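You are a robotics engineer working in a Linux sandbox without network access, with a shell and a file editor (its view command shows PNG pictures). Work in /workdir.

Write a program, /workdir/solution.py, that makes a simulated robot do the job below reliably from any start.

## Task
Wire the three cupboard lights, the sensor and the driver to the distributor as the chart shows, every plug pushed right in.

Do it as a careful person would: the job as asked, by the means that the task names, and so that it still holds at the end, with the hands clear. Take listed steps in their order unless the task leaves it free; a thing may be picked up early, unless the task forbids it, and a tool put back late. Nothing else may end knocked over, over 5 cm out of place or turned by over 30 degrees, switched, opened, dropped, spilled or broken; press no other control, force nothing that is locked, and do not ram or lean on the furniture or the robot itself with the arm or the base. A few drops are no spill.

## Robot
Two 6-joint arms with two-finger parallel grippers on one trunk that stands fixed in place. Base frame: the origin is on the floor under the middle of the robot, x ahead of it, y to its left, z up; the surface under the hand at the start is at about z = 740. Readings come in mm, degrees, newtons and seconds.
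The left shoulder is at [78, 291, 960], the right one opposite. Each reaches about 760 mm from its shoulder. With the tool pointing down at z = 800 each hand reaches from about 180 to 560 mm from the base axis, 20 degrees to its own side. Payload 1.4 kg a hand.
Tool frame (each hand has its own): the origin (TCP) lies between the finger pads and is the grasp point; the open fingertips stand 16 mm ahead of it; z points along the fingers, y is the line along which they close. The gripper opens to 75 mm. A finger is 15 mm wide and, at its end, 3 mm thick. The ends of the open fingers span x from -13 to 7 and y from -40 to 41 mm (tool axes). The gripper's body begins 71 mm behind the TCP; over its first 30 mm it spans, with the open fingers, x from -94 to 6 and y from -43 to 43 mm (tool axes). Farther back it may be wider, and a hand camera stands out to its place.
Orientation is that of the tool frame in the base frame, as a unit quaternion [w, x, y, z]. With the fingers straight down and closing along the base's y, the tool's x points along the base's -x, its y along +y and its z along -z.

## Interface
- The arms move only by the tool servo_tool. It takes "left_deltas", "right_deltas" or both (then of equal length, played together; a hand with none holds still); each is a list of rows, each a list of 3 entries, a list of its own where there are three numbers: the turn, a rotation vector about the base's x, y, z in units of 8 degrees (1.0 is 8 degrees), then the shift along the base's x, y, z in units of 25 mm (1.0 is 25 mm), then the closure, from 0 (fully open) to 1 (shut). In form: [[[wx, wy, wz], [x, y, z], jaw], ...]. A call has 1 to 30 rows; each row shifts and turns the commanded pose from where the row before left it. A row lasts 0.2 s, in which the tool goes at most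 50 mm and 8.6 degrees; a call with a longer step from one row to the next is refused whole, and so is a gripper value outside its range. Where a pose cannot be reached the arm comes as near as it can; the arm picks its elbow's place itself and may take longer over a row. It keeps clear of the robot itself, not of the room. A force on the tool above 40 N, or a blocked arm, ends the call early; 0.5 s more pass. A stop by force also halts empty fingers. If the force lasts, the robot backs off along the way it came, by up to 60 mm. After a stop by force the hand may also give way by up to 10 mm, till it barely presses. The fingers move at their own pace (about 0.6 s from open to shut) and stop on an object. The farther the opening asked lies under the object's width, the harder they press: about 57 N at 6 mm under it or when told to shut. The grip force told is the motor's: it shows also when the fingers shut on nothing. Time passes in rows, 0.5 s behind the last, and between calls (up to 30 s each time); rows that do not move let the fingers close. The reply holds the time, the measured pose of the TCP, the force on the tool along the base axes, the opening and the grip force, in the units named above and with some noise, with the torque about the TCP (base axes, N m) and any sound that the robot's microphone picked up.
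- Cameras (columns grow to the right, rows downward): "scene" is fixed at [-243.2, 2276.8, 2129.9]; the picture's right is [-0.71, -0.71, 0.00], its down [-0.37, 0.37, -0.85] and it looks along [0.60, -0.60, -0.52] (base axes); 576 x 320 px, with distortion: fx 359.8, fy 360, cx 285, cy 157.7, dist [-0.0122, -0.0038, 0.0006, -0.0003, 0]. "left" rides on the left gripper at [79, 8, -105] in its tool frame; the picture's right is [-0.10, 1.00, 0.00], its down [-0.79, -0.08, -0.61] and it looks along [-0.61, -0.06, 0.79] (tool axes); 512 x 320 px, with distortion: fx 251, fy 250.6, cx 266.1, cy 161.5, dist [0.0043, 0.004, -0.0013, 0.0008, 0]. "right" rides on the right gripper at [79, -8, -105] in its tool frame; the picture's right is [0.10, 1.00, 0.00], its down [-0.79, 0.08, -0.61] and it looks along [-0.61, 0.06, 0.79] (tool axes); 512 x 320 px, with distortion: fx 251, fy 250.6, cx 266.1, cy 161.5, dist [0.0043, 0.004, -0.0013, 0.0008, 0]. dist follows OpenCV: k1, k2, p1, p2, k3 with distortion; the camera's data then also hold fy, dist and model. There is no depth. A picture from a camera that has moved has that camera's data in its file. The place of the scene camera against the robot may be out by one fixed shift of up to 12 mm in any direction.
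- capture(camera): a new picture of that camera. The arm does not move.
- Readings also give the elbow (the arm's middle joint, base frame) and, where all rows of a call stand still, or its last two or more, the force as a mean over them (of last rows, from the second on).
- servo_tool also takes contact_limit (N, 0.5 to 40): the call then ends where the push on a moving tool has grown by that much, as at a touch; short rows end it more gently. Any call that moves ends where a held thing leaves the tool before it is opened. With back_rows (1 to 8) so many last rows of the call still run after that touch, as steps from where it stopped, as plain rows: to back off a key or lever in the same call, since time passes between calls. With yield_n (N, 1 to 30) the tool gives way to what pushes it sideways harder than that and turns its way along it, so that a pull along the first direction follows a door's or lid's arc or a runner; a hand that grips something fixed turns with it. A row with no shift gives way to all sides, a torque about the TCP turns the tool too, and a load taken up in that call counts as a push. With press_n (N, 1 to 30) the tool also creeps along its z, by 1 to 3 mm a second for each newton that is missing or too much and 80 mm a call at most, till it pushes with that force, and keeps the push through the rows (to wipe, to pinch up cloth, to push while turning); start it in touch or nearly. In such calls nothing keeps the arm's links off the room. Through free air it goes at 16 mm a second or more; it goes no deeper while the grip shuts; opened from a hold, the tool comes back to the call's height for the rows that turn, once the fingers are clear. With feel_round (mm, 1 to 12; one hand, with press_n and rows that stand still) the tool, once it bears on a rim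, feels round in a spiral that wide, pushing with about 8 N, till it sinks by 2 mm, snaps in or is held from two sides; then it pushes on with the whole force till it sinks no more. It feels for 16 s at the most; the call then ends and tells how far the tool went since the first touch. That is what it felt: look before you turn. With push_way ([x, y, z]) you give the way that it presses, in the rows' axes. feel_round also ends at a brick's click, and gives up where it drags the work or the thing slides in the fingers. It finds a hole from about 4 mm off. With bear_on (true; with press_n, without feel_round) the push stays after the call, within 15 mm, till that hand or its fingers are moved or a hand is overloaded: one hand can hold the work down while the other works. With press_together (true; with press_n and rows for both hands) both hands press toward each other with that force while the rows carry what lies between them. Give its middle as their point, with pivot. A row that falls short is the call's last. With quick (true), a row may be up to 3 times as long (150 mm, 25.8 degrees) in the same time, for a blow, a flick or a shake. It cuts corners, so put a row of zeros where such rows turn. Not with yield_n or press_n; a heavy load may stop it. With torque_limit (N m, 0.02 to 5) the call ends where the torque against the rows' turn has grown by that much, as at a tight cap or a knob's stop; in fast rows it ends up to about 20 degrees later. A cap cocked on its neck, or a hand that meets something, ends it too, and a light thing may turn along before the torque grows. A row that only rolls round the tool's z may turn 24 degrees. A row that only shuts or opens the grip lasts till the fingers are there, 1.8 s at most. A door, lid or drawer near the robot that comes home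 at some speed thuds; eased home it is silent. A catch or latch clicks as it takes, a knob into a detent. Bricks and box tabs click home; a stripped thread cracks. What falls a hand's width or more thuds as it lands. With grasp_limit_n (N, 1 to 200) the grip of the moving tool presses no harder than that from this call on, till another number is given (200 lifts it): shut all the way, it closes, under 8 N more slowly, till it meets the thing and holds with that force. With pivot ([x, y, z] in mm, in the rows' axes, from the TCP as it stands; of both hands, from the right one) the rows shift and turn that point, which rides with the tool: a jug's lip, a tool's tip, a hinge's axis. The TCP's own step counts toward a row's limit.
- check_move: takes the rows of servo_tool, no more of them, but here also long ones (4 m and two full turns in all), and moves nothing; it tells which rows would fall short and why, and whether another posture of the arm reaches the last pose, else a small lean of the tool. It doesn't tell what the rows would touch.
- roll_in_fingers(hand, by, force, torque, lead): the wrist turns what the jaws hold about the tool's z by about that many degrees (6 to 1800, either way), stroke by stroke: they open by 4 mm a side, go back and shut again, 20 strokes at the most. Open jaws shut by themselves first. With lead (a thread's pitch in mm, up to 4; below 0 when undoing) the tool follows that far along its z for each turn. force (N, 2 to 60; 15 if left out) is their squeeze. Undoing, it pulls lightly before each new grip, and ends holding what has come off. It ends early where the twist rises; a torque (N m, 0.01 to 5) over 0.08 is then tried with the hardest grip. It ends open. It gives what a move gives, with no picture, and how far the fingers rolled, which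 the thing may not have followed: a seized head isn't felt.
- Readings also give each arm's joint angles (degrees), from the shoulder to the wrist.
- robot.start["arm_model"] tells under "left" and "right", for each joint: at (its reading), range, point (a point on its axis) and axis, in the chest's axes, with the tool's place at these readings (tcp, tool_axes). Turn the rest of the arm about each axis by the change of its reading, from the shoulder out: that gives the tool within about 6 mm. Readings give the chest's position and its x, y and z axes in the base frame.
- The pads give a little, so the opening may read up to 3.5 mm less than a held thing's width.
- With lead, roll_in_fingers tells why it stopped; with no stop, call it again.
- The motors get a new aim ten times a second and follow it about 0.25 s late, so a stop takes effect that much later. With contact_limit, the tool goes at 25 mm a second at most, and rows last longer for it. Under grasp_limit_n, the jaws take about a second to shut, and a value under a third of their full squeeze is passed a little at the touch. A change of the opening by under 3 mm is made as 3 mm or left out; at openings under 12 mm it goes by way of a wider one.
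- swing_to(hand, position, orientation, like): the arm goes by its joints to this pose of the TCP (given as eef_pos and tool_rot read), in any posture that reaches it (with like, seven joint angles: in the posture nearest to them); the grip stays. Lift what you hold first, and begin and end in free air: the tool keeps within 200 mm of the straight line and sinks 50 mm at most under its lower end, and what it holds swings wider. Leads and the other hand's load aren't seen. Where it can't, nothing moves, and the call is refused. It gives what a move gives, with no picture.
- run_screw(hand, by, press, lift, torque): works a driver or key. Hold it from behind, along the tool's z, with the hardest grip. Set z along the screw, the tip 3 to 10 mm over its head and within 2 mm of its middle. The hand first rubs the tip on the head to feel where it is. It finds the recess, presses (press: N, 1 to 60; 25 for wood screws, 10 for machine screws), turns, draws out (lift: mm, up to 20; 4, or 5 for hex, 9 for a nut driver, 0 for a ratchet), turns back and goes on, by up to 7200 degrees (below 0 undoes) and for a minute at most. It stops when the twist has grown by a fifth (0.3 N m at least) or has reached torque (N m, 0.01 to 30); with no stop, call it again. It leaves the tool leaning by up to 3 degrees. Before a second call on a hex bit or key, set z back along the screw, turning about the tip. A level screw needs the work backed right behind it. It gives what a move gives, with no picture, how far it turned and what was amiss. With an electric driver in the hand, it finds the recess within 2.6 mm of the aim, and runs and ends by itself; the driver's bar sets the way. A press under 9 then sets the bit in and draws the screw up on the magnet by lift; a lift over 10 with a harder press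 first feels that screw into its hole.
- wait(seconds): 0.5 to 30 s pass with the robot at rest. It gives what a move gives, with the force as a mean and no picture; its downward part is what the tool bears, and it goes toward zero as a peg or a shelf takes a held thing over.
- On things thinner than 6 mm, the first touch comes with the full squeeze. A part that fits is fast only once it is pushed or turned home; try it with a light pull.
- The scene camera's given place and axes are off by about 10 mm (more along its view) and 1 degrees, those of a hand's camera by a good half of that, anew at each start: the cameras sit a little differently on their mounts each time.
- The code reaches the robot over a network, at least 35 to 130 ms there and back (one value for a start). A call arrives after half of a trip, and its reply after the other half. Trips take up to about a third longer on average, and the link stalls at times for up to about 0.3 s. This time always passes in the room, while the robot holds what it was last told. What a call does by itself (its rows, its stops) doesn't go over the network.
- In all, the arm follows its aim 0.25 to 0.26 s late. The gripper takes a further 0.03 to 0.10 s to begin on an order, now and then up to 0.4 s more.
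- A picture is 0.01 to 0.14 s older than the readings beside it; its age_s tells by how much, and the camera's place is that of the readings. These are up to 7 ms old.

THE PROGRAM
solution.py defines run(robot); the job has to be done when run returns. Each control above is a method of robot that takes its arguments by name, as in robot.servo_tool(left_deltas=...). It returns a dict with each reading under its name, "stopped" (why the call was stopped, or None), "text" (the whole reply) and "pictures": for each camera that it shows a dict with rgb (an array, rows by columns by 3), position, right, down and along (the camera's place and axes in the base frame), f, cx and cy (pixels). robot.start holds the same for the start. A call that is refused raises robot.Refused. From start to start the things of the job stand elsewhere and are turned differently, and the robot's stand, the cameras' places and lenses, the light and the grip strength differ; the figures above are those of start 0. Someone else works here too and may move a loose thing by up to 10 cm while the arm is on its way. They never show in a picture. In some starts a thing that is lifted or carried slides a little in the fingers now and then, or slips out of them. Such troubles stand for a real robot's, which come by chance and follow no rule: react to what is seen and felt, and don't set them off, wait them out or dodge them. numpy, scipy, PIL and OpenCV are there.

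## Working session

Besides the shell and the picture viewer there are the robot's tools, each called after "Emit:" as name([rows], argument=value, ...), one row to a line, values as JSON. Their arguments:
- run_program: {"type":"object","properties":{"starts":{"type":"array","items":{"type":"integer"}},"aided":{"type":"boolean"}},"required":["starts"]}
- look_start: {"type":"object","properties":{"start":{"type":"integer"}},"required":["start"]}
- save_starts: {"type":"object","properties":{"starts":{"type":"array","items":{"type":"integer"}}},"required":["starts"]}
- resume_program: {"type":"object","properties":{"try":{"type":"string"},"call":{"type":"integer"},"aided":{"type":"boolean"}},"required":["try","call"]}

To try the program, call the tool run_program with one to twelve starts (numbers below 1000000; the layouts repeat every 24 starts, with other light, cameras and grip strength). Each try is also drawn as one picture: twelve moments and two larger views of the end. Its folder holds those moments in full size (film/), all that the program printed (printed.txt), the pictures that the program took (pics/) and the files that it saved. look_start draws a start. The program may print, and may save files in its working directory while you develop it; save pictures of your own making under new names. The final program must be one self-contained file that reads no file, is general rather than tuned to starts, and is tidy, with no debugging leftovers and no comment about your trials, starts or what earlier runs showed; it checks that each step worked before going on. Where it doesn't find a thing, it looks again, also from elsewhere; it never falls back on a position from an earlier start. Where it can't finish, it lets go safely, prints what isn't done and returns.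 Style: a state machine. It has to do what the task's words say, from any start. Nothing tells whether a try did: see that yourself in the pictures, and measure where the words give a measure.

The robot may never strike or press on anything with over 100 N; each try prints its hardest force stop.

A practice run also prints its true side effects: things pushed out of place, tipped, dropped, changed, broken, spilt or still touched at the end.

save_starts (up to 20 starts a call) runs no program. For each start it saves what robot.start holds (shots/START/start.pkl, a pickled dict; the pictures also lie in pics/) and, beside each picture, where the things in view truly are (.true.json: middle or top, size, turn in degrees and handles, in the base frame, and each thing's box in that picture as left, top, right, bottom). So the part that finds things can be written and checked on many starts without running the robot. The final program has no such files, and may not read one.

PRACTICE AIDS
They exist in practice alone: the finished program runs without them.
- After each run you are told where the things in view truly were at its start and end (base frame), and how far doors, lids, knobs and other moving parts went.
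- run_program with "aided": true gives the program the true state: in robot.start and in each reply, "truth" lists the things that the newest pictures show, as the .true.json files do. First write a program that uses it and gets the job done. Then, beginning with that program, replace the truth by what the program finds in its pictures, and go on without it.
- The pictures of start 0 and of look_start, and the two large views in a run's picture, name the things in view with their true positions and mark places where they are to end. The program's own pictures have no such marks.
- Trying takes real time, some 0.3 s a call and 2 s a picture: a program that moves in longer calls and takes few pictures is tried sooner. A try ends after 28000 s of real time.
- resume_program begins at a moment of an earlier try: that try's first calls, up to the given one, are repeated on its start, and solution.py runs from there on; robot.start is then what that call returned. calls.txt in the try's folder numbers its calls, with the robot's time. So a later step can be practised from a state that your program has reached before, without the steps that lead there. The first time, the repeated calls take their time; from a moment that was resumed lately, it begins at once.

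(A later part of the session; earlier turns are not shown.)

```bash
cd /workdir && cat src/a_geometry.py src/b_arm.py
```

```text
"""Wires three cupboard lights, a sensor and a driver to a distributor, as the chart behind them shows."""

import itertools
import math

import cv2
import numpy as np
from scipy import ndimage, sparse
from scipy.sparse import csgraph

# ----------------------------------------------------------------------------------------------------------------
# Geometry and pictures (mm; angles in degrees unless they are rotation vectors)
# ----------------------------------------------------------------------------------------------------------------

TABLE = 740.0
UP = np.array([0.0, 0.0, 1.0])
HANDS = ("left", "right")


def vec(*parts):
    return np.hstack(parts).astype(float)


def norm(v, axis=None):
    return np.linalg.norm(v, axis=axis)


def wrap(angle):
    return (angle + 180.0) % 360.0 - 180.0


def heading_of(v):
    return math.degrees(math.atan2(v[1], v[0]))


def level(heading):
    """The level unit vector with that heading."""
    return np.array([math.cos(math.radians(heading)), math.sin(math.radians(heading)), 0.0])


def skew(v):
    v = np.asarray(v, float)
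    m = np.zeros(v.shape[:-1] + (3, 3))
    m[..., 0, 1], m[..., 0, 2], m[..., 1, 2] = -v[..., 2], v[..., 1], -v[..., 0]
    return m - np.swapaxes(m, -1, -2)


def turn(rotvec):
    return cv2.Rodrigues(np.asarray(rotvec, float))[0]


def rotvec_of(rot):
    sine = 0.5 * np.array([rot[2, 1] - rot[1, 2], rot[0, 2] - rot[2, 0], rot[1, 0] - rot[0, 1]])
    if np.trace(rot) > 2.9:
        return sine * (1.0 + sine @ sine / 6.0)
    return cv2.Rodrigues(rot)[0].ravel()


def nearest_rotation(m):
    u, _, vt = np.linalg.svd(np.asarray(m, float))
    return u @ vt


def from_quaternion(q):
    q = np.asarray(q, float) / norm(q)
    k = skew(q[1:])
    return np.eye(3) + 2.0 * q[0] * k + 2.0 * k @ k


def frame(heading, pitch=0.0, roll=0.0):
    """Axes of a thing that points along heading, its nose raised by pitch, its top leaning to the right by roll."""
    heading, pitch, roll = np.radians([heading, pitch, roll])
    return turn([0, 0, heading]) @ turn([0, -pitch, 0]) @ turn([roll, 0, 0])


def tool_axes(heading, tilt=0.0, roll=0.0):
    """The tool's axes with the camera behind it and the fingers slanting forward from straight down by tilt."""
    return frame(heading, 0.0, roll) @ frame(0.0, tilt) @ np.diag([-1.0, 1.0, -1.0])


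def blur(image, sigma):
    return cv2.GaussianBlur(image, (0, 0), sigma)


def masked_blur(image, weight, sigma):
    total = blur(weight, sigma) + 1e-4
    if image.ndim == 3:
        weight, total = weight[..., None], total[..., None]
    return blur(image * weight, sigma) / total


def disc(radius):
    return cv2.getStructuringElement(cv2.MORPH_ELLIPSE, (2 * radius + 1, 2 * radius + 1))


def grow(mask, radius):
    return cv2.dilate(mask.astype(np.uint8), disc(radius)) > 0


def shrink(mask, radius):
    return cv2.erode(mask.astype(np.uint8), disc(radius)) > 0


def lookup(image, u, v):
    """Bilinear samples of an image at any number of places."""
    shape, count = np.shape(u), np.size(u)
    padded = np.zeros((2, -(-count // 1024) * 1024), np.float32)
    padded[0, :count], padded[1, :count] = np.ravel(u), np.ravel(v)
    values = cv2.remap(image, *padded.reshape(2, -1, 1024), cv2.INTER_LINEAR, borderMode=cv2.BORDER_REPLICATE)
    return values.reshape((-1,) + image.shape[2:])[:count].reshape(shape + image.shape[2:])


class Grid:
    """A raster on a plane: cell [row, column] lies at origin + step * (row * down + column * right)."""

    def __init__(self, origin, down, right, shape, step=1.0):
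        self.origin, self.down, self.right = vec(origin), vec(down), vec(right)
        self.shape, self.step = shape, step

    def place(self, row, column):
        return self.origin + self.step * (np.multiply.outer(row, self.down) + np.multiply.outer(column, self.right))

    def points(self):
        return self.place(*np.indices(self.shape))

    def cell(self, points):
        offset = (points - self.origin) / self.step
        return offset @ self.down, offset @ self.right


# The finger as (z, front x, thickness) in the tool frame, from its end to the gripper's body.
FINGER = ((16.0, -5.5, 2.5), (-12.0, -31.0, 7.5), (-36.0, -53.0, 16.0), (-52.0, -80.0, 22.0), (-62.0, -94.0, 22.0))
FINGER_BACK = 6.5
FINGERTIP = np.array([FINGER_BACK, 0.0, FINGER[0][0]])


def finger_slices(gap):
    """The corners of the convex pieces of both fingers and of the gripper's body, in the tool frame."""
    pieces = [np.array([(x, side * (gap / 2 + y), z) for z, front, thick in pair
                        for x in (front, FINGER_BACK) for y in (0.0, thick)])
              for side in (-1, 1) for pair in zip(FINGER, FINGER[1:])]
    half = max(45.0, gap / 2 + 22.0)
    return pieces + [np.array(list(itertools.product((-94.0, 7.0), (-half, half), (-57.0, -80.0))))]


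class View:
    """A picture of a hand's camera with the arm's posture and the best estimate of where the camera was."""

    def __init__(self, picture, arm):
        self.arm, self.gap, self.posture = arm, arm.gap, arm.posture()
        self.rgb = np.ascontiguousarray(picture["rgb"])
        self.log = np.log(self.rgb.astype(np.float32) + 10.0)
        self.lens = np.array([[picture["f"], 0, picture["cx"]], [0, picture.get("fy", picture["f"]), picture["cy"]],
                              [0, 0, 1.0]])
        self.dist = vec(picture.get("dist", np.zeros(5)))
        self.slack = np.zeros(6)
        self.update()

    def update(self):
        """Places the tool and the camera by the arm's model and this picture's own correction."""
        tcp, axes = self.arm.true_pose(self.posture)
        eye, lens_axes = self.arm.camera()
        spin = turn(self.slack[3:])
        self.tool = spin @ axes
        self.eye, self.axes = tcp + axes @ eye + self.slack[:3], self.tool @ lens_axes
        self.tcp = self.eye - self.tool @ eye
        self._open = None

    def project(self, points):
        local = (points - self.eye) @ self.axes
        depth = np.maximum(local[..., 2], 1.0)
        x, y = np.clip(local[..., 0] / depth, -3, 3), np.clip(local[..., 1] / depth, -3, 3)
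        k1, k2, p1, p2, k3 = self.dist
        r2 = np.minimum(x * x + y * y, 2.0)
        radial = 1 + r2 * (k1 + r2 * (k2 + r2 * k3))
        u = self.lens[0, 0] * (x * radial + 2 * p1 * x * y + p2 * (r2 + 2 * x * x)) + self.lens[0, 2]
        v = self.lens[1, 1] * (y * radial + p1 * (r2 + 2 * y * y) + 2 * p2 * x * y) + self.lens[1, 2]
        return np.where(local[..., 2] > 1.0, u, -1e3), v

    def undistort(self, pixels):
        return cv2.undistortPoints(np.reshape(pixels, (-1, 1, 2)).astype(float), self.lens, self.dist).reshape(-1, 2)

    def on_plane(self, pixels, point, normal=UP):
        """Where the rays through these pixels meet a plane."""
        flat = self.undistort(pixels)
        rays = np.c_[flat, np.ones(len(flat))] @ self.axes.T
        return self.eye + rays * (((point - self.eye) @ normal) / (rays @ normal))[:, None]

    def hand_mask(self):
        mask = np.zeros(self.rgb.shape[:2], np.uint8)
        for piece in finger_slices(self.gap):
            corners = np.column_stack(self.project(self.tcp + piece @ self.tool.T))
            cv2.fillConvexPoly(mask, cv2.convexHull(np.round(corners * 8).astype(np.int32)), 1, shift=3)
        return mask

    def open_mask(self):
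        """1 where the picture shows the room and 0 on the hand itself and at the rim."""
        if self._open is None:
            self._open = (~grow(self.hand_mask(), self.arm.hand_margin)).astype(np.float32)
            self._open[[0, -1]] = self._open[:, [0, 1, -1]] = 0.0
        return self._open

    def sample(self, points, image=None):
        """The colours (logarithmic, unless another image is given) at these points and whether they are in view."""
        u, v = self.project(points)
        return lookup(self.log if image is None else image, u, v), lookup(self.open_mask(), u, v) > 0.99


def greenness(log_rgb):
    return log_rgb[..., 1] - 0.5 * (log_rgb[..., 0] + log_rgb[..., 2])
# ----------------------------------------------------------------------------------------------------------------
# The arm: kinematics, a model of how the hand truly lies, and motion
# ----------------------------------------------------------------------------------------------------------------

JOINTS = [0, 1, 3, 4, 5, 6]
# The model's unknowns: joint offsets, sag under gravity, turn and distance of the camera, height of the stand.
OFFSET, SAG, CAMERA_TURN, CAMERA_RANGE, STAND = slice(0, 6), slice(6, 10), slice(10, 13), 13, 14
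MODEL_MEAN = vec(0.0, -0.7, 0.3, np.zeros(3), 0.3, 0.1, 2.0, 3.5, np.zeros(3), 1.7, 1.3)
MODEL_SPREAD = vec(0.8, 0.6, 0.6, 2.0, 2.0, 2.0, 0.1, 0.15, 0.4, 1.0, [0.4] * 3, 1.0, 1.0)
GEAR_PLAY = vec(0.18, 0.07, 0.0, 0.0, 0.05, 0.04)


class Chain:
    """The kinematics of one arm, as its motors read it."""

    def __init__(self, start, hand):
        model = start["arm_model"][hand]
        chest, axes = vec(start["chest position"]), nearest_rotation(np.transpose(start["chest axes"]))
        self.at, self.range = vec(model["at"])[JOINTS], np.array(model["range"], float)[JOINTS]
        self.points = np.array(model["point"], float)[JOINTS] @ axes.T + chest
        self.axes = np.array(model["axis"], float)[JOINTS] @ axes.T
        self.axes /= norm(self.axes, 1)[:, None]
        self.tcp = axes @ vec(model["tcp"]) + chest
        self.tool = axes @ nearest_rotation(np.transpose(model["tool_axes"]))

    def forward(self, q):
        """The tool's place and axes, and a point on each joint's axis with that axis."""
        rot, shift = np.eye(3), np.zeros(3)
        points, axes = np.empty((6, 3)), np.empty((6, 3))
        for j, angle in enumerate(np.radians(q - self.at)):
            points[j], axes[j] = rot @ self.points[j] + shift, rot @ self.axes[j]
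            rot = rot @ turn(self.axes[j] * angle)
            shift = points[j] - rot @ self.points[j]
        return rot @ self.tcp + shift, rot @ self.tool, points, axes

    def guess(self, tcp, tool):
        """The first posture, swung toward this place and with the hand turned to these axes."""
        swing = wrap(heading_of(tcp - self.points[0]) - heading_of(self.tcp - self.points[0]))
        spin = heading_of(tool[:, 1]) - heading_of(self.tool[:, 1]) - swing
        return wrap(self.at + vec(swing, np.zeros(4), spin) * self.axes[:, 2])

    def inverse(self, tcp, tool, guess=None):
        """The joint angles nearest to guess for this pose, and by how much they miss it."""
        q, miss = self.guess(tcp, tool) if guess is None else vec(guess), np.inf
        for _ in range(40):
            at, rot, points, axes = self.forward(q)
            error = vec(tcp - at, 200.0 * rotvec_of(tool @ rot.T))
            miss, before = norm(error), miss
            if miss < 0.02 or abs(before - miss) < 0.002 * miss:
                break
            jacobian = np.vstack([np.einsum("jab,jb->aj", skew(axes), at - points), 200.0 * axes.T])
            step = np.degrees(jacobian.T @ np.linalg.solve(jacobian @ jacobian.T + 25.0 * np.eye(6), error))
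            q = np.clip(q + step * min(1.0, 20.0 / np.abs(step).max()), self.range[:, 0], self.range[:, 1])
        return q, miss

    def room(self, q):
        """How many degrees the joints are from their limits and the elbow from being stretched out."""
        return min((q - self.range[:, 0] - [0, 0, 20, 0, 0, 0]).min(), (self.range[:, 1] - q).min())

    def load(self, q):
        """The torque of gravity on each joint, in units of the hand's weight at 300 mm."""
        tcp, tool, points, axes = self.forward(q)
        masses = ((1, (points[1] + points[2]) / 2, 1.0), (2, (points[2] + points[3]) / 2, 0.8), (3, points[3], 0.4),
                  (5, tcp + tool @ [-15.0, 0.0, -110.0], 1.0))
        torque = np.zeros(6)
        for last, centre, mass in masses:
            arm = centre - points[:last + 1]
            torque[:last + 1] += mass * (axes[:last + 1, 1] * arm[:, 0] - axes[:last + 1, 0] * arm[:, 1])
        return torque / 300.0


class Arm:
    """What is known about one arm: its readings, the pose last commanded and the model of its errors."""

    def __init__(self, start, hand):
        self.hand, self.side = hand, 1.0 if hand == "left" else -1.0
        self.chain = Chain(start, hand)
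        self.model = MODEL_MEAN.copy()
        self.aim = None
        self.read(start)
        self.aim = self.q.copy()
        self.jaw = 0.0
        picture = start["pictures"][hand]
        tcp, tool = self.chain.forward(self.q)[:2]
        self.lens_axes = nearest_rotation(tool.T @ np.transpose([picture[k] for k in ("right", "down", "along")]))
        self.eye = self.told_eye = tool.T @ (vec(picture["position"]) - tcp)
        self.hand_margin = 22

    def read(self, reply):
        joints = vec(reply[self.hand + "_joint angles"])[JOINTS]
        tcp, tool = vec(reply[self.hand + "_eef_pos"]), from_quaternion(reply[self.hand + "_tool_rot"])
        at, rot, points, axes = self.chain.forward(joints)
        jacobian = np.vstack([np.einsum("jab,jb->aj", skew(axes), at - points) / 0.15, axes.T / 0.0012])
        error = vec((tcp - at) / 0.15, rotvec_of(tool @ rot.T) / 0.0012)
        self.q = joints + np.degrees(np.linalg.solve(jacobian.T @ jacobian + np.eye(6) / 0.0008 ** 2,
                                                     jacobian.T @ error))
        self.gap, self.force = float(reply[self.hand + "_finger_gap"]), vec(reply[self.hand + "_ft_force"])

    def read_picture(self, picture):
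        """Takes the posture from the camera's place, since the arm creeps on for a moment after a move."""
        tool = nearest_rotation(np.transpose([picture[k] for k in ("right", "down", "along")])) @ self.lens_axes.T
        self.q = self.chain.inverse(vec(picture["position"]) - tool @ self.told_eye, tool, self.q)[0]

    def posture(self):
        return self.q - GEAR_PLAY * np.tanh(4.0 * (self.aim - self.q))

    def bend(self, q):
        """How far the links stand from the angles that their motors read."""
        return self.model[OFFSET] + vec(0.0, self.model[SAG], 0.0) * self.chain.load(q)

    def true_pose(self, q=None):
        q = self.posture() if q is None else q
        tcp, tool = self.chain.forward(q + self.bend(q))[:2]
        return tcp + UP * self.model[STAND], tool

    def solve(self, tcp, tool, guess=None):
        """The motor angles that truly give this pose, and by how much they miss it."""
        links, miss = self.chain.inverse(tcp - UP * self.model[STAND], tool, guess)
        return links - self.bend(links - self.bend(links)), miss

    def camera(self):
        """The camera's place and axes in the tool frame; it is turned about the fingertips, which it sees."""
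        spin, lever = turn(np.radians(self.model[CAMERA_TURN])), self.eye - FINGERTIP
        return FINGERTIP + spin @ lever * (1.0 + self.model[CAMERA_RANGE] / norm(lever)), spin @ self.lens_axes

    def camera_jacobian(self, view):
        """How the camera shifts (mm) and turns (radians) with each unknown of the model."""
        points, axes = self.chain.forward(view.posture + self.bend(view.posture))[2:]
        unit = math.radians(1.0)
        jacobian = np.zeros((6, len(self.model)))
        jacobian[:, OFFSET] = unit * np.hstack([np.cross(axes, view.eye - points), axes]).T
        jacobian[:, SAG] = jacobian[:, 1:5] * self.chain.load(view.posture)[1:5]
        lever = view.eye - view.tcp - view.tool @ FINGERTIP
        jacobian[:, CAMERA_TURN] = unit * np.hstack([np.cross(view.tool.T, lever), view.tool.T]).T
        jacobian[:3, CAMERA_RANGE] = lever / norm(lever)
        jacobian[2, STAND] = 1.0
        return jacobian
```

```bash
cd /workdir && cat src/c_calibration.py src/d_motion.py
```

```text
# ----------------------------------------------------------------------------------------------------------------
# Calibration: the cameras' mounts from the fingertips, the arms' models from marks seen in several pictures
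# ----------------------------------------------------------------------------------------------------------------

TIP_HALF_THICKNESS = 1.8
BOX_TOP = TABLE + 44.0
SLACK_SPREAD = vec([0.5] * 3, [math.radians(0.12)] * 3)
WORK_AREA = Grid((840, 620, TABLE), (-1, 0, 0), (0, -1, 0), (700, 1240))


def find_mount(arm, views):
    """Moves the arm's camera to where both open fingertips are seen as they are. Tells whether they were found."""
    view, zoom = views[-1], 4
    brightest = np.max([v.rgb.mean(2, dtype=np.float32) for v in views], 0)
    tips = np.array([FINGERTIP + [0, side * (view.gap / 2 + TIP_HALF_THICKNESS), 0] for side in (-1, 1)])
    pixels = []
    for u, v in zip(*view.project(view.tcp + tips @ view.tool.T)):
        corner = np.array([int(u) - 36, int(v) - 36])
        patch = cv2.resize(brightest[corner[1]:corner[1] + 90, corner[0]:corner[0] + 72], None, fx=zoom, fy=zoom,
                           interpolation=cv2.INTER_CUBIC)
        dark = np.percentile(patch[-10 * zoom:], 10)
        light = min(np.percentile(patch[:14 * zoom], 5), dark + 70.0)
        labels = ndimage.label(patch < 0.5 * (dark + light))[0]
        bottom = labels[-1][labels[-1] > 0]
        if light < dark + 20 or not len(bottom):
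            return False
        rows, columns = np.nonzero(labels == np.bincount(bottom).argmax())
        top = rows.min()
        if top < 6 * zoom or not 4 * zoom < np.sum(rows == top + 3 * zoom) < 12 * zoom:
            return False
        pixels.append(corner + (np.array([columns[rows <= top + zoom].mean(), top - 0.5]) + 0.5) / zoom - 0.5)
    rays = np.c_[view.undistort(pixels), np.ones(2)] @ arm.lens_axes.T
    across = [np.eye(3) - np.outer(ray, ray) / (ray @ ray) for ray in rays]
    eye = np.linalg.solve(sum(across), sum(a @ tip for a, tip in zip(across, tips)))
    note('tips', np.round(pixels, 1).tolist(), eye - arm.told_eye, [norm(a @ (tip - eye)).round(2) for a, tip in zip(across, tips)])  #DBG
    if norm(eye - arm.told_eye) > 20 or max(norm(a @ (tip - eye)) for a, tip in zip(across, tips)) > 1.5:
        return False
    arm.eye, arm.hand_margin = eye, 4
    return True


class Marks:
    """The distinct spots in one picture: specks on the table and print on the boxes."""

    def __init__(self, view):
        self.view = view
        grid = WORK_AREA
        points = grid.points()[::4, ::4]
        near = view.sample(points)[1] & (norm(points - view.eye, 2) < 2.6 * (view.eye[2] - TABLE))
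        self.pixels, self.places = np.zeros((0, 2)), np.zeros((0, 3))
        self.looks, self.on_table = np.zeros((0, 128), np.float32), np.zeros(0, bool)
        if near.sum() < 100:
            return
        (top, bottom), (left, right) = [4 * np.array([index.min(), index.max()]) for index in np.nonzero(near)]
        grid = Grid(grid.place(top, left), grid.down, grid.right, (bottom - top + 1, right - left + 1))
        points = grid.points()
        colour, seen = view.sample(points, blur(view.log, 0.6))
        seen &= norm(points - view.eye, 2) < 2.6 * (view.eye[2] - TABLE)
        weight = seen.astype(np.float32)
        grey = colour.mean(2)
        relief = (grey - masked_blur(grey, weight, 10)) * weight
        image = np.uint8(128 + 127 * np.tanh(4 * relief))
        table = shrink(table_mask(colour, seen) & (np.abs(blur(relief, 2)) < 0.15), 6)
        sift = cv2.SIFT_create(0, 3, 0.015, 8, 1.6)
        found = {spot.pt: spot for spot in sift.detect(image, shrink(seen, 4).astype(np.uint8)) if spot.size < 12}
        ranked = sorted(found.values(), key=lambda spot: -spot.response)
        plain = [spot for spot in ranked if table[int(spot.pt[1]), int(spot.pt[0])]][:250]
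        spots = plain + [spot for spot in ranked if not table[int(spot.pt[1]), int(spot.pt[0])]][:200]
        if not spots:
            return
        for spot in spots:
            spot.angle = 0
        spots, self.looks = sift.compute(image, spots)
        columns, rows = np.transpose([spot.pt for spot in spots]) - 0.25
        self.on_table = table[rows.astype(int), columns.astype(int)]
        self.places = grid.place(rows, columns)
        self.pixels = np.column_stack(view.project(self.places))

    def match(self, other):
        """Index pairs of the spots that both pictures show."""
        pairs = []
        if min(len(self.looks), len(other.looks)) < 8:
            return pairs
        for height, on_table in ((0.0, True), (BOX_TOP - TABLE, False)):
            mine, theirs = [np.flatnonzero(marks.on_table == on_table) for marks in (self, other)]
            if min(len(mine), len(theirs)) < 8:
                continue
            a, b = [marks.view.on_plane(marks.pixels[index], UP * (TABLE + height))[:, :2]
                    for marks, index in ((self, mine), (other, theirs))]
            first, second = self.looks[mine], other.looks[theirs]
            unlike = (first ** 2).sum(1)[:, None] + (second ** 2).sum(1) - 2 * first @ second.T
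            unlike[norm(a[:, None] - b, 2) > 55] = 1e7
            best = unlike.argmin(1)
            least, next_least = np.partition(unlike, 1, axis=1)[:, :2].T
            good = np.flatnonzero((least < 0.72 * next_least) & (least < 280 ** 2)
                                  & (unlike.argmin(0)[best] == np.arange(len(mine))))
            if len(good) < 7:
                continue
            mapping, agree = cv2.estimateAffine2D(a[good], b[best[good]], ransacReprojThreshold=2.5)
            if mapping is not None and agree.sum() >= 6 and np.abs(mapping[:, :2] - np.eye(2)).max() < 0.2:
                good = good[agree.ravel() > 0]
                pairs += zip(mine[good], theirs[best[good]])
        return pairs


def table_mask(colour, seen):
    """Where a rectified picture shows the green top of the table."""
    smooth = masked_blur(colour, seen.astype(np.float32), 3)
    green = greenness(smooth)
    return seen & (green > 0.5 * np.percentile(green[seen], 80)) & (green > 0.03) & (smooth.mean(2) > 3.9)


class Survey:
    """Fits both arms' models so that all pictures agree on where the marks are (bundle adjustment)."""

    def __init__(self, arms):
        self.arms, self.marks, self.links = list(arms), [], []

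    def add(self, view):
        marks = Marks(view)
        start = np.cumsum([0] + [len(m.pixels) for m in self.marks])
        for other, first in zip(self.marks, start):
            self.links += [(start[-1] + mine, first + theirs) for mine, theirs in marks.match(other)]
        self.marks.append(marks)

    def tracks(self):
        """For each sighting of a mark seen more than once: its picture, its mark, its ray and whether on the table."""
        views = np.repeat(np.arange(len(self.marks)), [len(m.pixels) for m in self.marks])
        graph = sparse.coo_matrix((np.ones(len(self.links)), np.transpose(self.links)), shape=(len(views),) * 2)
        labels = csgraph.connected_components(graph, directed=False)[1]
        keep = np.bincount(labels)[labels] > 1
        rays = np.vstack([m.view.undistort(m.pixels) for m in self.marks if len(m.pixels)])
        on_table = np.concatenate([m.on_table for m in self.marks])
        return views[keep], np.unique(labels[keep], return_inverse=True)[1], rays[keep], on_table[keep]

    def fit(self, rounds=14, tolerance=16.0):
        """Returns how many sightings agree with the fit for each arm."""
        if not self.links:
            return [0] * len(self.arms)
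        views = [m.view for m in self.marks]
        which, mark, rays, on_table = self.tracks()
        count, size = np.bincount(mark), len(MODEL_MEAN)
        flat = np.bincount(mark, on_table) > 0
        height = np.where(flat, TABLE, BOX_TOP)
        eyes, axes = np.array([v.eye for v in views])[which], np.array([v.axes for v in views])[which]
        way = np.einsum("nij,nj->ni", axes, np.c_[rays, np.ones(len(rays))])
        hits = eyes + way * ((height[mark] - eyes[:, 2]) / way[:, 2])[:, None]
        places = np.column_stack([np.bincount(mark, hits[:, k]) / count for k in range(3)])
        owner = np.array([self.arms.index(v.arm) for v in views])
        shared = size * len(self.arms)
        stiffness = vec(np.tile(MODEL_SPREAD, len(self.arms)), np.tile(SLACK_SPREAD, len(views))) ** -2.0
        for step in range(rounds):
            scale = max(0.6, tolerance * 0.7 ** step)
            eyes, axes = np.array([v.eye for v in views])[which], np.array([v.axes for v in views])[which]
            offset = places[mark] - eyes
            local = np.einsum("nji,nj->ni", axes, offset)
            focal = views[0].lens[0, 0]
            error = focal * (local[:, :2] / local[:, 2:] - rays)
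            weight = 1.0 / (0.5 * np.sqrt(1 + (norm(error, 1) / scale) ** 2))
            by_local = np.concatenate([np.broadcast_to(np.eye(2), (len(rays), 2, 2)),
                                       -(local[:, :2] / local[:, 2:])[..., None]], 2)
            by_place = (weight * focal / local[:, 2])[:, None, None] * by_local @ axes.transpose(0, 2, 1)
            by_camera = np.concatenate([-by_place, by_place @ skew(offset)], 2)
            by_model = by_camera @ np.array([v.arm.camera_jacobian(v) for v in views])[which]
            cameras = sparse.hstack([block_rows(by_model, owner[which], len(self.arms)),
                                     block_rows(by_camera, which, len(views))]).tocsr()
            points = block_rows(by_place, mark, len(count))
            error = error * weight[:, None]
            lifted = places[:, 2] - height
            hold = np.where(flat, 0.4 ** -2.0 / (1 + (lifted / scale) ** 2), 15.0 ** -2.0)
            blocks = np.tile(np.eye(3) * 1e-6, (len(count), 1, 1))
            np.add.at(blocks, mark, by_place.transpose(0, 2, 1) @ by_place)
            blocks[:, 2, 2] += hold
            inverse = sparse.block_diag(np.linalg.inv(blocks), format="csr")
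            pull = points.T @ error.ravel() + np.outer(hold * lifted, UP).ravel()
            mixed = cameras.T @ points
            strain = vec(*[arm.model - MODEL_MEAN for arm in self.arms], *[v.slack for v in views])
            normal = (cameras.T @ cameras - mixed @ inverse @ mixed.T).toarray() + np.diag(stiffness)
            change = -np.linalg.solve(normal, cameras.T @ error.ravel() + stiffness * strain - mixed @ (inverse @ pull))
            places -= (inverse @ (pull + mixed.T @ change)).reshape(-1, 3)
            for arm, part in zip(self.arms, change[:shared].reshape(-1, size)):
                arm.model += part
            for view, part in zip(views, change[shared:].reshape(-1, 6)):
                view.slack += part
                view.update()
        agree = norm(error, 1) / weight < 1.0
        self.debug = dict(places=places, flat=flat, count=count, agree=np.bincount(which, agree, len(views)), err=norm(error, 1) / weight)  #DBG
        return [int(agree[owner[which] == k].sum()) for k in range(len(self.arms))]


def block_rows(blocks, columns, count):
    """A sparse matrix with one of these blocks in each block row, in the given block column."""
    return sparse.bsr_matrix((blocks, columns, np.arange(len(blocks) + 1)),
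                             shape=(len(blocks) * blocks.shape[1], count * blocks.shape[2])).tocsr()
# ----------------------------------------------------------------------------------------------------------------
# Motion: straight paths, and the joints' friction taken out by feed-forward and by closing the loop
# ----------------------------------------------------------------------------------------------------------------

FRICTION = vec(0.22, 0.65, 0.52, 0.45, 0.36, 0.33)
STICKINESS = vec(0.12, 0.17, 0.28, 0.22, 0.13, 0.15)
FULL_GAP, MOST_ROWS, ROW_TURN = 75.0, 30, 7.0


class Trouble(Exception):
    """A step did not work out."""


class Rig:
    """Moves the arms and takes their pictures."""

    def __init__(self, robot):
        self.robot = robot
        self.arms = [Arm(robot.start, hand) for hand in HANDS]

    def play(self, arm, aims, **options):
        """Commands these motor angles, one to a row. Returns why the rows ended early, if they did."""
        for first in range(0, len(aims), MOST_ROWS):
            part = np.vstack([arm.aim, aims[first:first + MOST_ROWS]])
            poses = [arm.chain.forward(q)[:2] for q in part]
            rows = [[(np.degrees(rotvec_of(tool @ last_tool.T)) / 8.0).tolist(), ((tcp - last) / 25.0).tolist(), arm.jaw]
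                    for (last, last_tool), (tcp, tool) in zip(poses, poses[1:])]
            try:
                reply = self.robot.servo_tool(**{arm.hand + "_deltas": rows}, **options)
            except self.robot.Refused as refusal:
                raise Trouble(f"a move was refused: {refusal}") from refusal
            arm.aim = part[-1]
            for each in self.arms:
                each.read(reply)
            stopped = reply["stopped"] or ("out of reach" if "out of reach" in reply["text"] else None)
            if stopped and "the measured one" in stopped:
                arm.aim = arm.q.copy()
            elif stopped:
                line = np.vstack([np.linspace(a, b, 20) for a, b in zip(part, part[1:])])
                arm.aim = line[norm(line - arm.q, 1).argmin()]
            if stopped:
                return stopped
        return None

    @staticmethod
    def path(arm, poses, speed):
        """Motor angles, a row apart, that lead through these poses of the tool on straight lines."""
        knots, rows = [arm.q], [0.0]
        for tcp, tool in poses:
            start, (goal, miss) = knots[-1], arm.solve(tcp, tool)
            if miss > 2.0:
                raise Trouble(f"the {arm.hand} hand cannot reach {np.round(tcp).tolist()}")
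            origin = arm.true_pose(start)[0]
            for part in np.linspace(0, 1, 2 + int(norm(tcp - origin) / 25 + np.abs(goal - start).max() / 12))[1:]:
                q = start + part * (goal - start)
                straight, miss = arm.solve(origin + part * (tcp - origin), arm.true_pose(q)[1], q)
                knots.append(straight if miss < 1.0 else q)
                (a, a_tool), (b, b_tool) = [arm.chain.forward(k)[:2] for k in knots[-2:]]
                angle = math.degrees(norm(rotvec_of(b_tool @ a_tool.T)))
                rows.append(rows[-1] + max(norm(b - a) / speed, angle / ROW_TURN, 1e-6))
        pace = np.cumsum([0.5] + [1.0] * math.ceil(rows[-1] - 1.3) + [0.55, 0.25])
        return np.transpose([np.interp(pace / pace[-1] * rows[-1], rows, joint) for joint in np.transpose(knots)])

    def follow(self, arm, path, **options):
        """Plays a path with each joint's aim ahead of it by that joint's friction."""
        way, aims = np.clip((arm.aim - arm.q) / FRICTION, -1, 1), []
        for before, q in zip(np.vstack([arm.q, path]), path):
            way = np.clip(way + (q - before) / 0.06, -1, 1)
            aims.append(q + FRICTION * way)
        stopped = self.play(arm, aims, **options)
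        if not stopped:
            drift = arm.aim - arm.q - FRICTION * way
            arm.aim = arm.aim - drift * (0.2 if np.abs(drift).max() < 1.2 else 1.0)
        return stopped

    def move(self, arm, *poses, speed=38.0):
        """Goes through these poses of the tool, in free air."""
        stopped = self.follow(arm, self.path(arm, poses, speed))
        if stopped:
            raise Trouble(f"the {arm.hand} arm was stopped: {stopped}")

    def settle(self, arm, tcp, tool, tolerance=(1.0, 1.0, 1.0), axes=np.eye(3), tip=FINGERTIP, **options):
        """Nudges the joints that promise most until a point of the tool is in place, along the given axes."""
        scale = np.diag(1.0 / vec(tolerance)) @ axes.T
        for attempt in range(13):
            at, rot = arm.true_pose()
            points, joints = arm.chain.forward(arm.q)[2:]
            error = vec(scale @ (tcp + tool @ tip - at - rot @ tip), np.degrees(rotvec_of(tool @ rot.T)) / 2.5)
            note("   settle", attempt, error.round(1))  #DBG
            if norm(error) < 1.0 + 0.06 * attempt or attempt == 12:
                return norm(error) < 2.0
            effect = np.vstack([scale @ np.radians(np.cross(joints, at + rot @ tip - points)).T, joints.T / 2.5])
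            plans = []
            for used in itertools.product((0.0, 1.0), repeat=6):
                part = effect * used
                step = np.linalg.solve(part.T @ part + 0.05 * np.eye(6), part.T @ error)
                plans.append((3.0 * norm(error - part @ step) ** 2 + norm(part * STICKINESS) ** 2, step))
            step = min(plans[1:], key=lambda plan: plan[0])[1]
            way, lag = np.sign(step) * (np.abs(step) > 0.01), arm.aim - arm.q
            lag = np.where(way, way * np.maximum(0.8 * FRICTION, way * lag), np.clip(lag, -FRICTION / 2, FRICTION / 2))
            aim = arm.q + step + lag
            if self.play(arm, np.linspace(arm.aim, aim, 3 + int(np.abs(step).max()))[1:], **options):
                return False

    def grip(self, arm, gap):
        """Opens or shuts the fingers where they are."""
        arm.jaw = float(np.clip(1.0 - gap / FULL_GAP, 0.0, 1.0))
        self.play(arm, [arm.aim] * 3)

    def look(self, arm):
        picture = self.robot.capture(camera=arm.hand)["pictures"][arm.hand]
        arm.read_picture(picture)
        return View(picture, arm)
```

```bash
cd /workdir && cat src/e_board.py src/f_chart.py src/g_leads.py
```

```text
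# ----------------------------------------------------------------------------------------------------------------
# The board. Its frame: ahead of the boxes' faces, to the left of the distributor's middle, and height
# ----------------------------------------------------------------------------------------------------------------

SOCKET_HEIGHT, PLATE_TOP = TABLE + 31.0, TABLE + 18.0
PLATE = (-4.0, -276.0, 344.0)  # front, right end, left end
LAMPS = (297.0, 213.0, -223.0)
SENSOR, DRIVER = 139.0, -144.0
TERMINALS = {"S": 80.0, "1": 48.0, "2": 16.0, "3": -16.0, "4": -48.0, "IN": -80.0}
# Each box as (middle, width, depth, brightness).
BOXES = [(left, 70, 80, 0.55) for left in LAMPS] + [(SENSOR, 50, 50, -0.4), (0, 200, 56, 1.0), (DRIVER, 60, 110, 1.0)]
BACK_WALL = 112.0  # the chart and other tall things stand behind this


def mosaic(views, points, image_of=lambda view: view.log, sharpness=4.0, least=0.0):
    """What the views show at these points, the near and steep ones counting most, and how well each point is seen."""
    total, weights, best = 0.0, 1e-12, 0.0
    for view in views:
        values, seen = view.sample(points, image_of(view))
        offset = view.eye - points
        quality = seen * np.maximum(200.0 * offset[..., 2] / (offset ** 2).sum(-1), 0.0)
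        weight = (quality > least) * quality ** sharpness
        total, weights, best = total + values * weight[..., None], weights + weight, np.maximum(best, quality)
    return (total / weights[..., None]).astype(np.float32), best


def colourfulness(log_rgb):
    return norm(log_rgb - log_rgb.mean(-1, keepdims=True), -1)


class Board:
    """Where the plate with the lamps, the sensor, the distributor and the driver lies."""

    def __init__(self, origin, heading):
        self.origin, self.heading = vec(origin[:2], 0.0), heading

    @property
    def axes(self):
        return frame(self.heading)

    def place(self, ahead, left, height=SOCKET_HEIGHT):
        return self.origin + np.stack(np.broadcast_arrays(ahead, left, height), -1) @ self.axes.T

    def local(self, points):
        return (points - self.origin) @ self.axes

    def plan(self, ahead, left, height, shape, step=1.0):
        """A level raster, seen from the robot, that starts at this far left corner."""
        return Grid(self.place(ahead, left, height), -self.axes[:, 0], -self.axes[:, 1], shape, step)

    @staticmethod
    def pattern(step):
        """The tops of the boxes as (brightness, colourfulness), from 84 mm ahead and 340 mm left."""
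        ahead, left = np.meshgrid(84 - np.arange(0, 88, step), 340 - np.arange(0, 604, step), indexing="ij")
        picture = np.zeros(ahead.shape + (2,), np.float32)
        picture[..., 0] = 0.3
        for middle, width, depth, brightness in BOXES:
            picture[(abs(left - middle) < width / 2) & (ahead > 0) & (ahead < depth), 0] = brightness
        for middle in LAMPS:
            picture[np.hypot(left - middle, ahead - 52) < 25, 0] = 1.1
            picture[(abs(left - middle) < 28) & (abs(ahead - 12.5) < 8.5), 1] = 0.8
        return picture

    @classmethod
    def find(cls, views):
        """The board where the pattern of its boxes fits best, and how well it fits (1 at the most)."""
        best = (-1.0, cls((450.0, 0.0), 0.0))
        for step, turns, depth, width in ((6.0, np.arange(-60, 61, 3.0), 400, 800), (2.0, np.arange(-3, 3.1, 0.5), 100, 360)):
            pattern, around = blur(cls.pattern(step), 0.7), best[1]
            for heading in around.heading + turns:
                grid = cls(around.origin, heading).plan(depth + 20, width + 30, BOX_TOP,
                                                        (int(2 * depth / step) - 2, int(2 * width / step)), step)
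                colour, quality = mosaic(views, grid.points())
                picture = np.dstack([colour.mean(2), 2.0 * np.minimum(colourfulness(colour), 0.4)])
                picture[quality == 0] = np.median(picture[quality > 0], 0) if quality.any() else 0.0
                fits = np.nan_to_num(cv2.matchTemplate(blur(picture, 0.7), pattern, cv2.TM_CCOEFF_NORMED))
                row, column = np.unravel_index(fits.argmax(), fits.shape)
                if fits.max() > best[0] or best[1] is around:
                    best = (fits.max(), cls(grid.place(row + 84 / step, column + 340 / step), heading))
        return best[1], best[0]

    def sight(self, view, left, reach):
        """Where the view shows the open socket that is expected here, as (left, height) on the faces, or None."""
        step, half = 0.5, int((reach + 7) / 0.5)
        offsets = step * np.arange(-half, half + 1)
        colour, seen = view.sample(self.place(0.0, left + offsets, SOCKET_HEIGHT + offsets[:, None]))
        grey = colour.mean(2)
        distance = np.hypot(offsets, offsets[:, None])
        usable = shrink(seen, 7) & (distance <= reach)
        if not usable.any():
            return None
        weight = seen.astype(np.float32)
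        depth = np.where(usable, masked_blur(grey, weight, 7.0) - masked_blur(grey, weight, 2.5), -1.0)
        row, column = np.unravel_index(depth.argmax(), depth.shape)
        around = np.hypot(offsets - offsets[column], offsets[:, None] - offsets[row])
        rim = grey[seen & (around > 4.5) & (around < 6.5)]
        contrast = np.median(rim) - grey[row, column]
        if contrast < 0.2 or np.percentile(rim, 90) - np.percentile(rim, 10) > 0.6 * contrast:
            return None
        mass = np.maximum(np.median(rim) - 0.4 * contrast - grey, 0.0) * (around < 5.0)
        if (mass[~shrink(seen, 1)] > 0).any():
            return None
        return np.array([left + (mass * offsets).sum() / mass.sum(),
                         SOCKET_HEIGHT + (mass * offsets[:, None]).sum() / mass.sum()])

    def sightings(self, view, sockets, reach):
        """(socket, where it is seen) for those of these sockets that the view shows near and square enough."""
        eye = self.local(view.eye)
        near = [left for left in sockets if 0.55 * norm(eye - [0, left, SOCKET_HEIGHT]) < -eye[0] < 290]
        return [(left, seen) for left in near if (seen := self.sight(view, left, reach)) is not None]

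    def refine(self, views, sockets):
        """Moves the board to where its sockets are seen. Returns how many sightings agree."""
        agree = 0
        for reach in (8.0, 5.0, 3.0):
            rows, errors = [], []
            for view in views:
                eye = self.local(view.eye)
                for left, seen in self.sightings(view, sockets, reach):
                    slope = (eye[1:] - seen) / -eye[0]
                    rows += [[slope[0], 1.0, -slope[0] * left, 0.0], [slope[1], 0.0, -slope[1] * left, 1.0]]
                    errors += list(seen - [left, SOCKET_HEIGHT])
            if len(errors) < 12:
                return 0
            rows, errors, weight = np.array(rows), np.array(errors), np.ones(len(errors))
            for _ in range(6):
                shift = np.linalg.solve(rows.T * weight @ rows + np.diag([0.01, 0.01, 500.0, 4.0]),
                                        rows.T * weight @ errors)
                weight = 1.0 / (1.0 + (errors - rows @ shift) ** 2)
            self.origin, self.heading = self.place(shift[0], shift[1], 0.0), self.heading + math.degrees(shift[2])
            agree = int((weight > 0.4).sum() // 2)
            note("board", self.origin, round(self.heading, 2), shift, len(errors) // 2, agree, (1.48 * np.median(abs(errors - rows @ shift))).round(2))  #DBG
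        return agree

    def clearance(self, points):
        """How far each point is from the table, the board and the things behind it."""
        ahead, left, height = np.moveaxis(self.local(points), -1, 0)
        beside = np.maximum(np.maximum(left - PLATE[2], PLATE[1] - left), 0.0)

        def outside(front, top):
            gaps = np.stack([front - ahead, height - top, np.where(beside > 0, beside, -np.inf)])
            return np.where(gaps.max(0) > 0, norm(np.maximum(gaps, 0.0), 0), gaps.max(0))

        return np.minimum.reduce([height - TABLE, BACK_WALL - ahead, outside(PLATE[0], PLATE_TOP),
                                  outside(0.0, BOX_TOP), outside(25.0, BOX_TOP + 6.0)])
# ----------------------------------------------------------------------------------------------------------------
# The chart: five rows, each a coloured label, a line, a dot and the name of a terminal
# ----------------------------------------------------------------------------------------------------------------

CHART_FOOT, CHART_LEAN = 138.0, 33.0
DIGITS = "1234"


def tint(log_rgb, paper):
    """The typical colour of some pixels against that of white paper, without their brightness."""
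    colour = np.median(log_rgb, 0) - paper
    return colour - colour.mean()


def find_dots(ink):
    """The (row, column) of the chart's five dots in a picture of it at 1 mm a pixel, or None."""
    above, below = [np.roll(blur(ink, 1.5), shift, 0) for shift in (-14, 14)]
    dots = cv2.dilate(cv2.erode(ink, disc(4)) - np.maximum(above, below), disc(2))
    best, found = 0.15, None
    for pitch, slant in itertools.product(np.arange(40.0, 51.0), np.arange(-6.0, 7.0)):
        offsets = np.outer(np.arange(-2, 3), (pitch, slant)).astype(int)
        weakest = np.min([np.roll(dots, -offset, (0, 1)) for offset in offsets], 0)[105:-105, 250:-60]
        if weakest.max() > best:
            best, found = weakest.max(), offsets + np.unravel_index(weakest.argmax(), weakest.shape) + (105, 250)
    return found


def read_digit(window, prints):
    """The digit whose print on the distributor looks like this part of the chart, or None."""
    likeness = [max(cv2.matchTemplate(window, cv2.resize(digit, None, fx=scale, fy=scale), cv2.TM_CCOEFF_NORMED).max()
                    for scale in (0.62, 0.68, 0.74)) for digit in prints]
    second, first = np.sort(likeness)[-2:]
    note("   digit", np.round(likeness, 2))  #DBG
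    return DIGITS[np.argmax(likeness)] if first > 0.65 and first > second + 0.08 else None


def read_chart(view, board, views):
    """The terminal for each lamp as this view shows the chart, or None. The other views show the boxes' tops."""
    up = board.axes @ frame(0.0, 90.0 - CHART_LEAN)[:, 0]
    grid = Grid(board.place(CHART_FOOT, 540.0, TABLE) + 350.0 * up, -up, -board.axes[:, 1], (380, 520))
    colour, seen = view.sample(grid.points())
    grey = colour.mean(2)
    ink = (blur(cv2.dilate(grey, disc(14)), 5.0) - grey) * seen
    dots = find_dots(ink)
    if dots is None:
        return None
    along = np.arange(-140.0, -25.0)
    slope = max(np.arange(-0.15, 0.15, 0.005), key=lambda rise: lookup(
        blur(ink, 1.5), dots[:, 1:] + along, dots[:, :1] + rise * along).mean())
    paper = np.median(np.vstack([colour[row - 15:row + 15, column + 50:column + 70].reshape(-1, 3)
                                 for row, column in dots[:3]]), 0)
    along, across = np.meshgrid(np.arange(-250, -160), np.arange(-13, 14))
    labels = []
    for row, column in dots:
        cells = ((row + slope * along + across).astype(int).clip(0, len(grey) - 1), (column + along).clip(0))
        labels.append(tint(colour[cells][seen[cells]], paper) if seen[cells].mean() > 0.25 else np.zeros(3))

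    def top(ahead, left, shape):
        return mosaic(views, board.plan(ahead, left, BOX_TOP, shape, 0.5).points())[0]

    prints = [top(34.0, TERMINALS[digit] + 11.0, (56, 44)).mean(2) for digit in DIGITS]
    white = np.median(top(54.0, 90.0, (100, 360)).reshape(-1, 3), 0)
    wiring = {}
    for lamp in LAMPS:
        label = tint(top(20.0, lamp + 26.0, (30, 104)).reshape(-1, 3), white)
        alike = [each @ label / (max(norm(each), 0.12) * max(norm(label), 0.1)) for each in labels]
        note("   lamp", lamp, np.round(alike, 2), label)  #DBG
        row, column = dots[np.argmax(alike)]
        window = np.s_[max(row - 26, 0):row + 27, column + 8:column + 54]
        if max(alike) < 0.75 or seen[window].mean() < 0.95:
            return None
        wiring[lamp] = read_digit(grey[window], prints)
    return wiring if len(set(wiring.values()) - {None}) == len(LAMPS) else None
# ----------------------------------------------------------------------------------------------------------------
# Plugs and leads on the table. A plug's frame: the middle of its body, x along the pin
# ----------------------------------------------------------------------------------------------------------------

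COLOURS = WHITE, BLACK, RED = ("white", "black", "red")
HALF_LENGTH, HALF_WIDTH, TAIL, CABLE_RADIUS = 13.0, 6.5, 10.0, 1.75
PIN = {WHITE: 10.0, BLACK: 15.0, RED: 10.0}
TABLE_FRONT, TABLE_RIGHT, TABLE_LEFT = -248.0, -440.0, 505.0
BODY = np.array(list(itertools.product((-HALF_LENGTH, HALF_LENGTH), *[(-HALF_WIDTH, HALF_WIDTH)] * 2)))


class Plug:
    """A plug and how it lies; fit tells how clearly it was seen."""

    def __init__(self, colour, centre, axes, fit=0.0):
        self.colour, self.centre, self.axes, self.fit = colour, vec(centre), axes, fit

    @property
    def heading(self):
        return heading_of(self.axes[:, 0])

    def place(self, along, left=0.0, up=0.0):
        return self.centre + np.stack(np.broadcast_arrays(along, left, up), -1) @ self.axes.T

    def __repr__(self):  #DBG
        return f"<{self.colour} {self.centre.round(1)} h{self.heading:.0f} f{self.fit:.2f}>"  #DBG


def on_table(local, margin=0.0):
    """Whether these places, in the board's frame, lie on the free part of the table."""
    ahead, left = local[..., 0], local[..., 1]
    plate = (ahead > PLATE[0] - margin) & (left > PLATE[1] - margin) & (left < PLATE[2] + margin)
    return ((ahead > TABLE_FRONT + margin) & (ahead < BACK_WALL - margin) & (left > TABLE_RIGHT + margin)
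            & (left < TABLE_LEFT - margin) & ~plate)


def paints(view, board):
    """How white, black and red each pixel is against the table around it, in three channels of about 0 to 1."""
    small = cv2.resize(view.log, None, fx=0.25, fy=0.25, interpolation=cv2.INTER_AREA)
    pixels = 4.0 * np.indices(small.shape[:2])[::-1].reshape(2, -1).T + 1.5
    places = view.on_plane(pixels, UP * TABLE)
    table = on_table(board.local(places), 3.0) & ((places - view.eye) @ view.axes[:, 2] > 0)
    table = (table.reshape(small.shape[:2]) & shrink(view.open_mask(), 4)[2::4, 2::4]).astype(np.float32)
    if table.sum() < 30:
        return np.zeros_like(view.log)
    typical = np.median(small[table > 0], 0)
    ground = np.broadcast_to(typical, small.shape)
    for spread, sigma in ((0.25, 8.0), (0.14, 4.0), (0.1, 3.0)):
        weight = table * np.exp(-((small - ground) ** 2).mean(2) / spread ** 2)
        ground = (blur(small * weight[..., None], sigma) + 0.02 * ground) / (blur(weight, sigma) + 0.02)[..., None]
    relief = blur(view.log, 0.5) - cv2.resize(ground, view.rgb.shape[1::-1], interpolation=cv2.INTER_LINEAR)
    light, red = relief.mean(2), (relief[..., 0] - relief[..., 1:].mean(2) - 0.25) / 0.7
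    other = 1.0 - np.clip(2.0 * red, 0.0, 1.0)
    return np.dstack([np.clip(light / 0.45, -0.25, 1.2) * other, np.clip((-light - 0.3) / 0.7, -0.25, 1.2) * other,
                      np.clip(red, 0.0, 1.2)])


def plug_fit(view, image, centres, axes, margin):
    """How well plugs in these poses fit one channel of a view's paints, and what share of each one is in view."""
    eye = np.einsum("nij,ni->nj", axes, view.eye - centres)

    def shade(points):
        values, seen = view.sample(centres[:, None] + np.einsum("nij,pj->npi", axes, points), image)
        return values, seen.astype(np.float32)

    def step(points, normal):
        (inner, seen), (outer, seen_too) = shade(points - margin * normal), shade(points + margin * normal)
        return ((inner - outer) * seen * seen_too).sum(1) / np.maximum((seen * seen_too).sum(1), 0.5 * len(points))

    top, seen = shade(np.array([(x, y, HALF_WIDTH) for x in np.linspace(-10, 10, 5) for y in (-4, 0, 4)]))
    top = np.minimum(top, 1.0)
    fit = (top * seen).sum(1) / np.maximum(seen.sum(1), 1.0)
    for axis, sign in itertools.product((0, 1), (-1, 1)):
        normal, half = sign * np.eye(3)[axis], BODY[-1, axis]
        spots = np.linspace(-11, 11, 7) if axis else (-5.0, -3.5, 3.5, 5.0)
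        edge = half * normal + np.outer(spots, np.eye(3)[1 - axis])
        shown = np.clip((eye @ normal - half) / np.maximum(eye[:, 2], 1.0) * HALF_WIDTH / margin, 0.0, 1.0)
        upper, lower = step(edge + HALF_WIDTH * UP, normal), step(edge - (HALF_WIDTH - 1.0) * UP, normal)
        fit = fit + (0.4 if axis else 0.3) * (np.maximum(upper, -0.1) + shown * np.maximum(lower, 0.0))
    for weight, spots in ((0.35, [(-16, -2, 2), (-16, 2, 2), (-19, 0, 3), (-22, 0, 2), (-27, 0, 0), (-32, 0, -1)]),
                          (-0.35, [(17, -3.5, 0), (17, 3.5, 0), (21, 0, 0), (26, 0, 0), (30, 0, 0), (34, 0, -1)])):
        values, there = shade(np.array(spots, float))
        fit = fit + weight * (np.clip(values, 0.0, 1.0) * there).mean(1)
    return fit, seen.mean(1)


class Scan:
    """What some views of the table show of the plugs and leads."""

    def __init__(self, views, board):
        self.views, self.board = views, board
        self.paints = {view: paints(view, board) for view in views}

    def picture(self, grid):
        """The paints on a raster, and how well each cell is seen."""
        return mosaic(self.views, grid.points(), self.paints.get)

    def fits(self, colour, centres, axes, margin):
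        middle = centres.mean(0)
        rated = [(view.sample(middle)[1] * (view.eye[2] - TABLE) / norm(view.eye - middle) ** 2, view) for view in self.views]
        total, weights = np.zeros(len(centres)), np.full(len(centres), 1e-30)
        for quality, view in sorted(rated, key=lambda pair: -pair[0])[:3]:
            if quality > 0:
                image = np.ascontiguousarray(self.paints[view][..., COLOURS.index(colour)])
                fit, share = plug_fit(view, image, centres, axes, margin)
                weight = quality ** 2 * (share.mean() ** 4 + 1e-3)
                total, weights = total + weight * fit, weights + weight
        return total / weights

    def search(self, plug, reach, step, turns, margin):
        """The best of the poses around that of a plug."""
        shifts = np.arange(-reach, reach + 0.01, step)
        centres = plug.place(*np.meshgrid(shifts, shifts)).reshape(-1, 3)
        axes = np.array([frame(plug.heading + angle) for angle in turns])
        centres, axes = np.repeat(centres, len(axes), 0), np.tile(axes, (len(centres), 1, 1))
        fits = self.fits(plug.colour, centres, axes, margin)
        return Plug(plug.colour, centres[fits.argmax()], axes[fits.argmax()], fits.max())

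    def sharpen(self, plug):
        plug = self.search(plug, 3.0, 1.0, np.arange(-12, 13, 4), 1.6)
        return self.search(plug, 1.0, 0.5, np.arange(-3, 4, 1.5), 1.2)

    def plugs(self, colour, around=None, reach=None):
        """All that may be plugs of a colour, the clearest first."""
        if around is None:
            grid = self.board.plan(60, TABLE_LEFT, TABLE + 11.0, (215, 630), 1.5)
        else:
            grid = Grid(vec(around[:2] + reach, TABLE + 11.0), (-1, 0, 0), (0, -1, 0), (int(reach / 0.75),) * 2, 1.5)
        picture, quality = self.picture(grid)
        inside = on_table(self.board.local(grid.points()), -4.0) & (quality > 0.2)
        solid = blur(cv2.morphologyEx(np.clip(picture[..., COLOURS.index(colour)], 0, 1) * inside, cv2.MORPH_OPEN, disc(2)), 3.0)
        peaks = np.argwhere((solid == cv2.dilate(solid, disc(5))) & (solid > 0.12))
        found = []
        for row, column in sorted(peaks, key=lambda peak: -solid[tuple(peak)])[:16]:
            plug = Plug(colour, vec(grid.place(row, column)[:2], TABLE + HALF_WIDTH), np.eye(3))
            plug = self.search(plug, 6.0, 2.0, np.arange(0, 360, 15), 2.2)
            reverse = Plug(colour, plug.centre, frame(plug.heading + 180))
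            found.append(max(self.sharpen(plug), self.sharpen(reverse), key=lambda each: each.fit))
        distinct = []
        for plug in sorted(found, key=lambda each: -each.fit):
            if on_table(self.board.local(plug.centre), 2.0) and not any(overlap(plug, other) for other in distinct):
                distinct.append(plug)
        return distinct


def overlap(plug, other):
    axis, other_axis = [each.place(np.linspace(-14, 8, 6)) for each in (plug, other)]
    return norm(axis[:, None, :2] - other_axis[:, :2], 2).min() < 8.0
```

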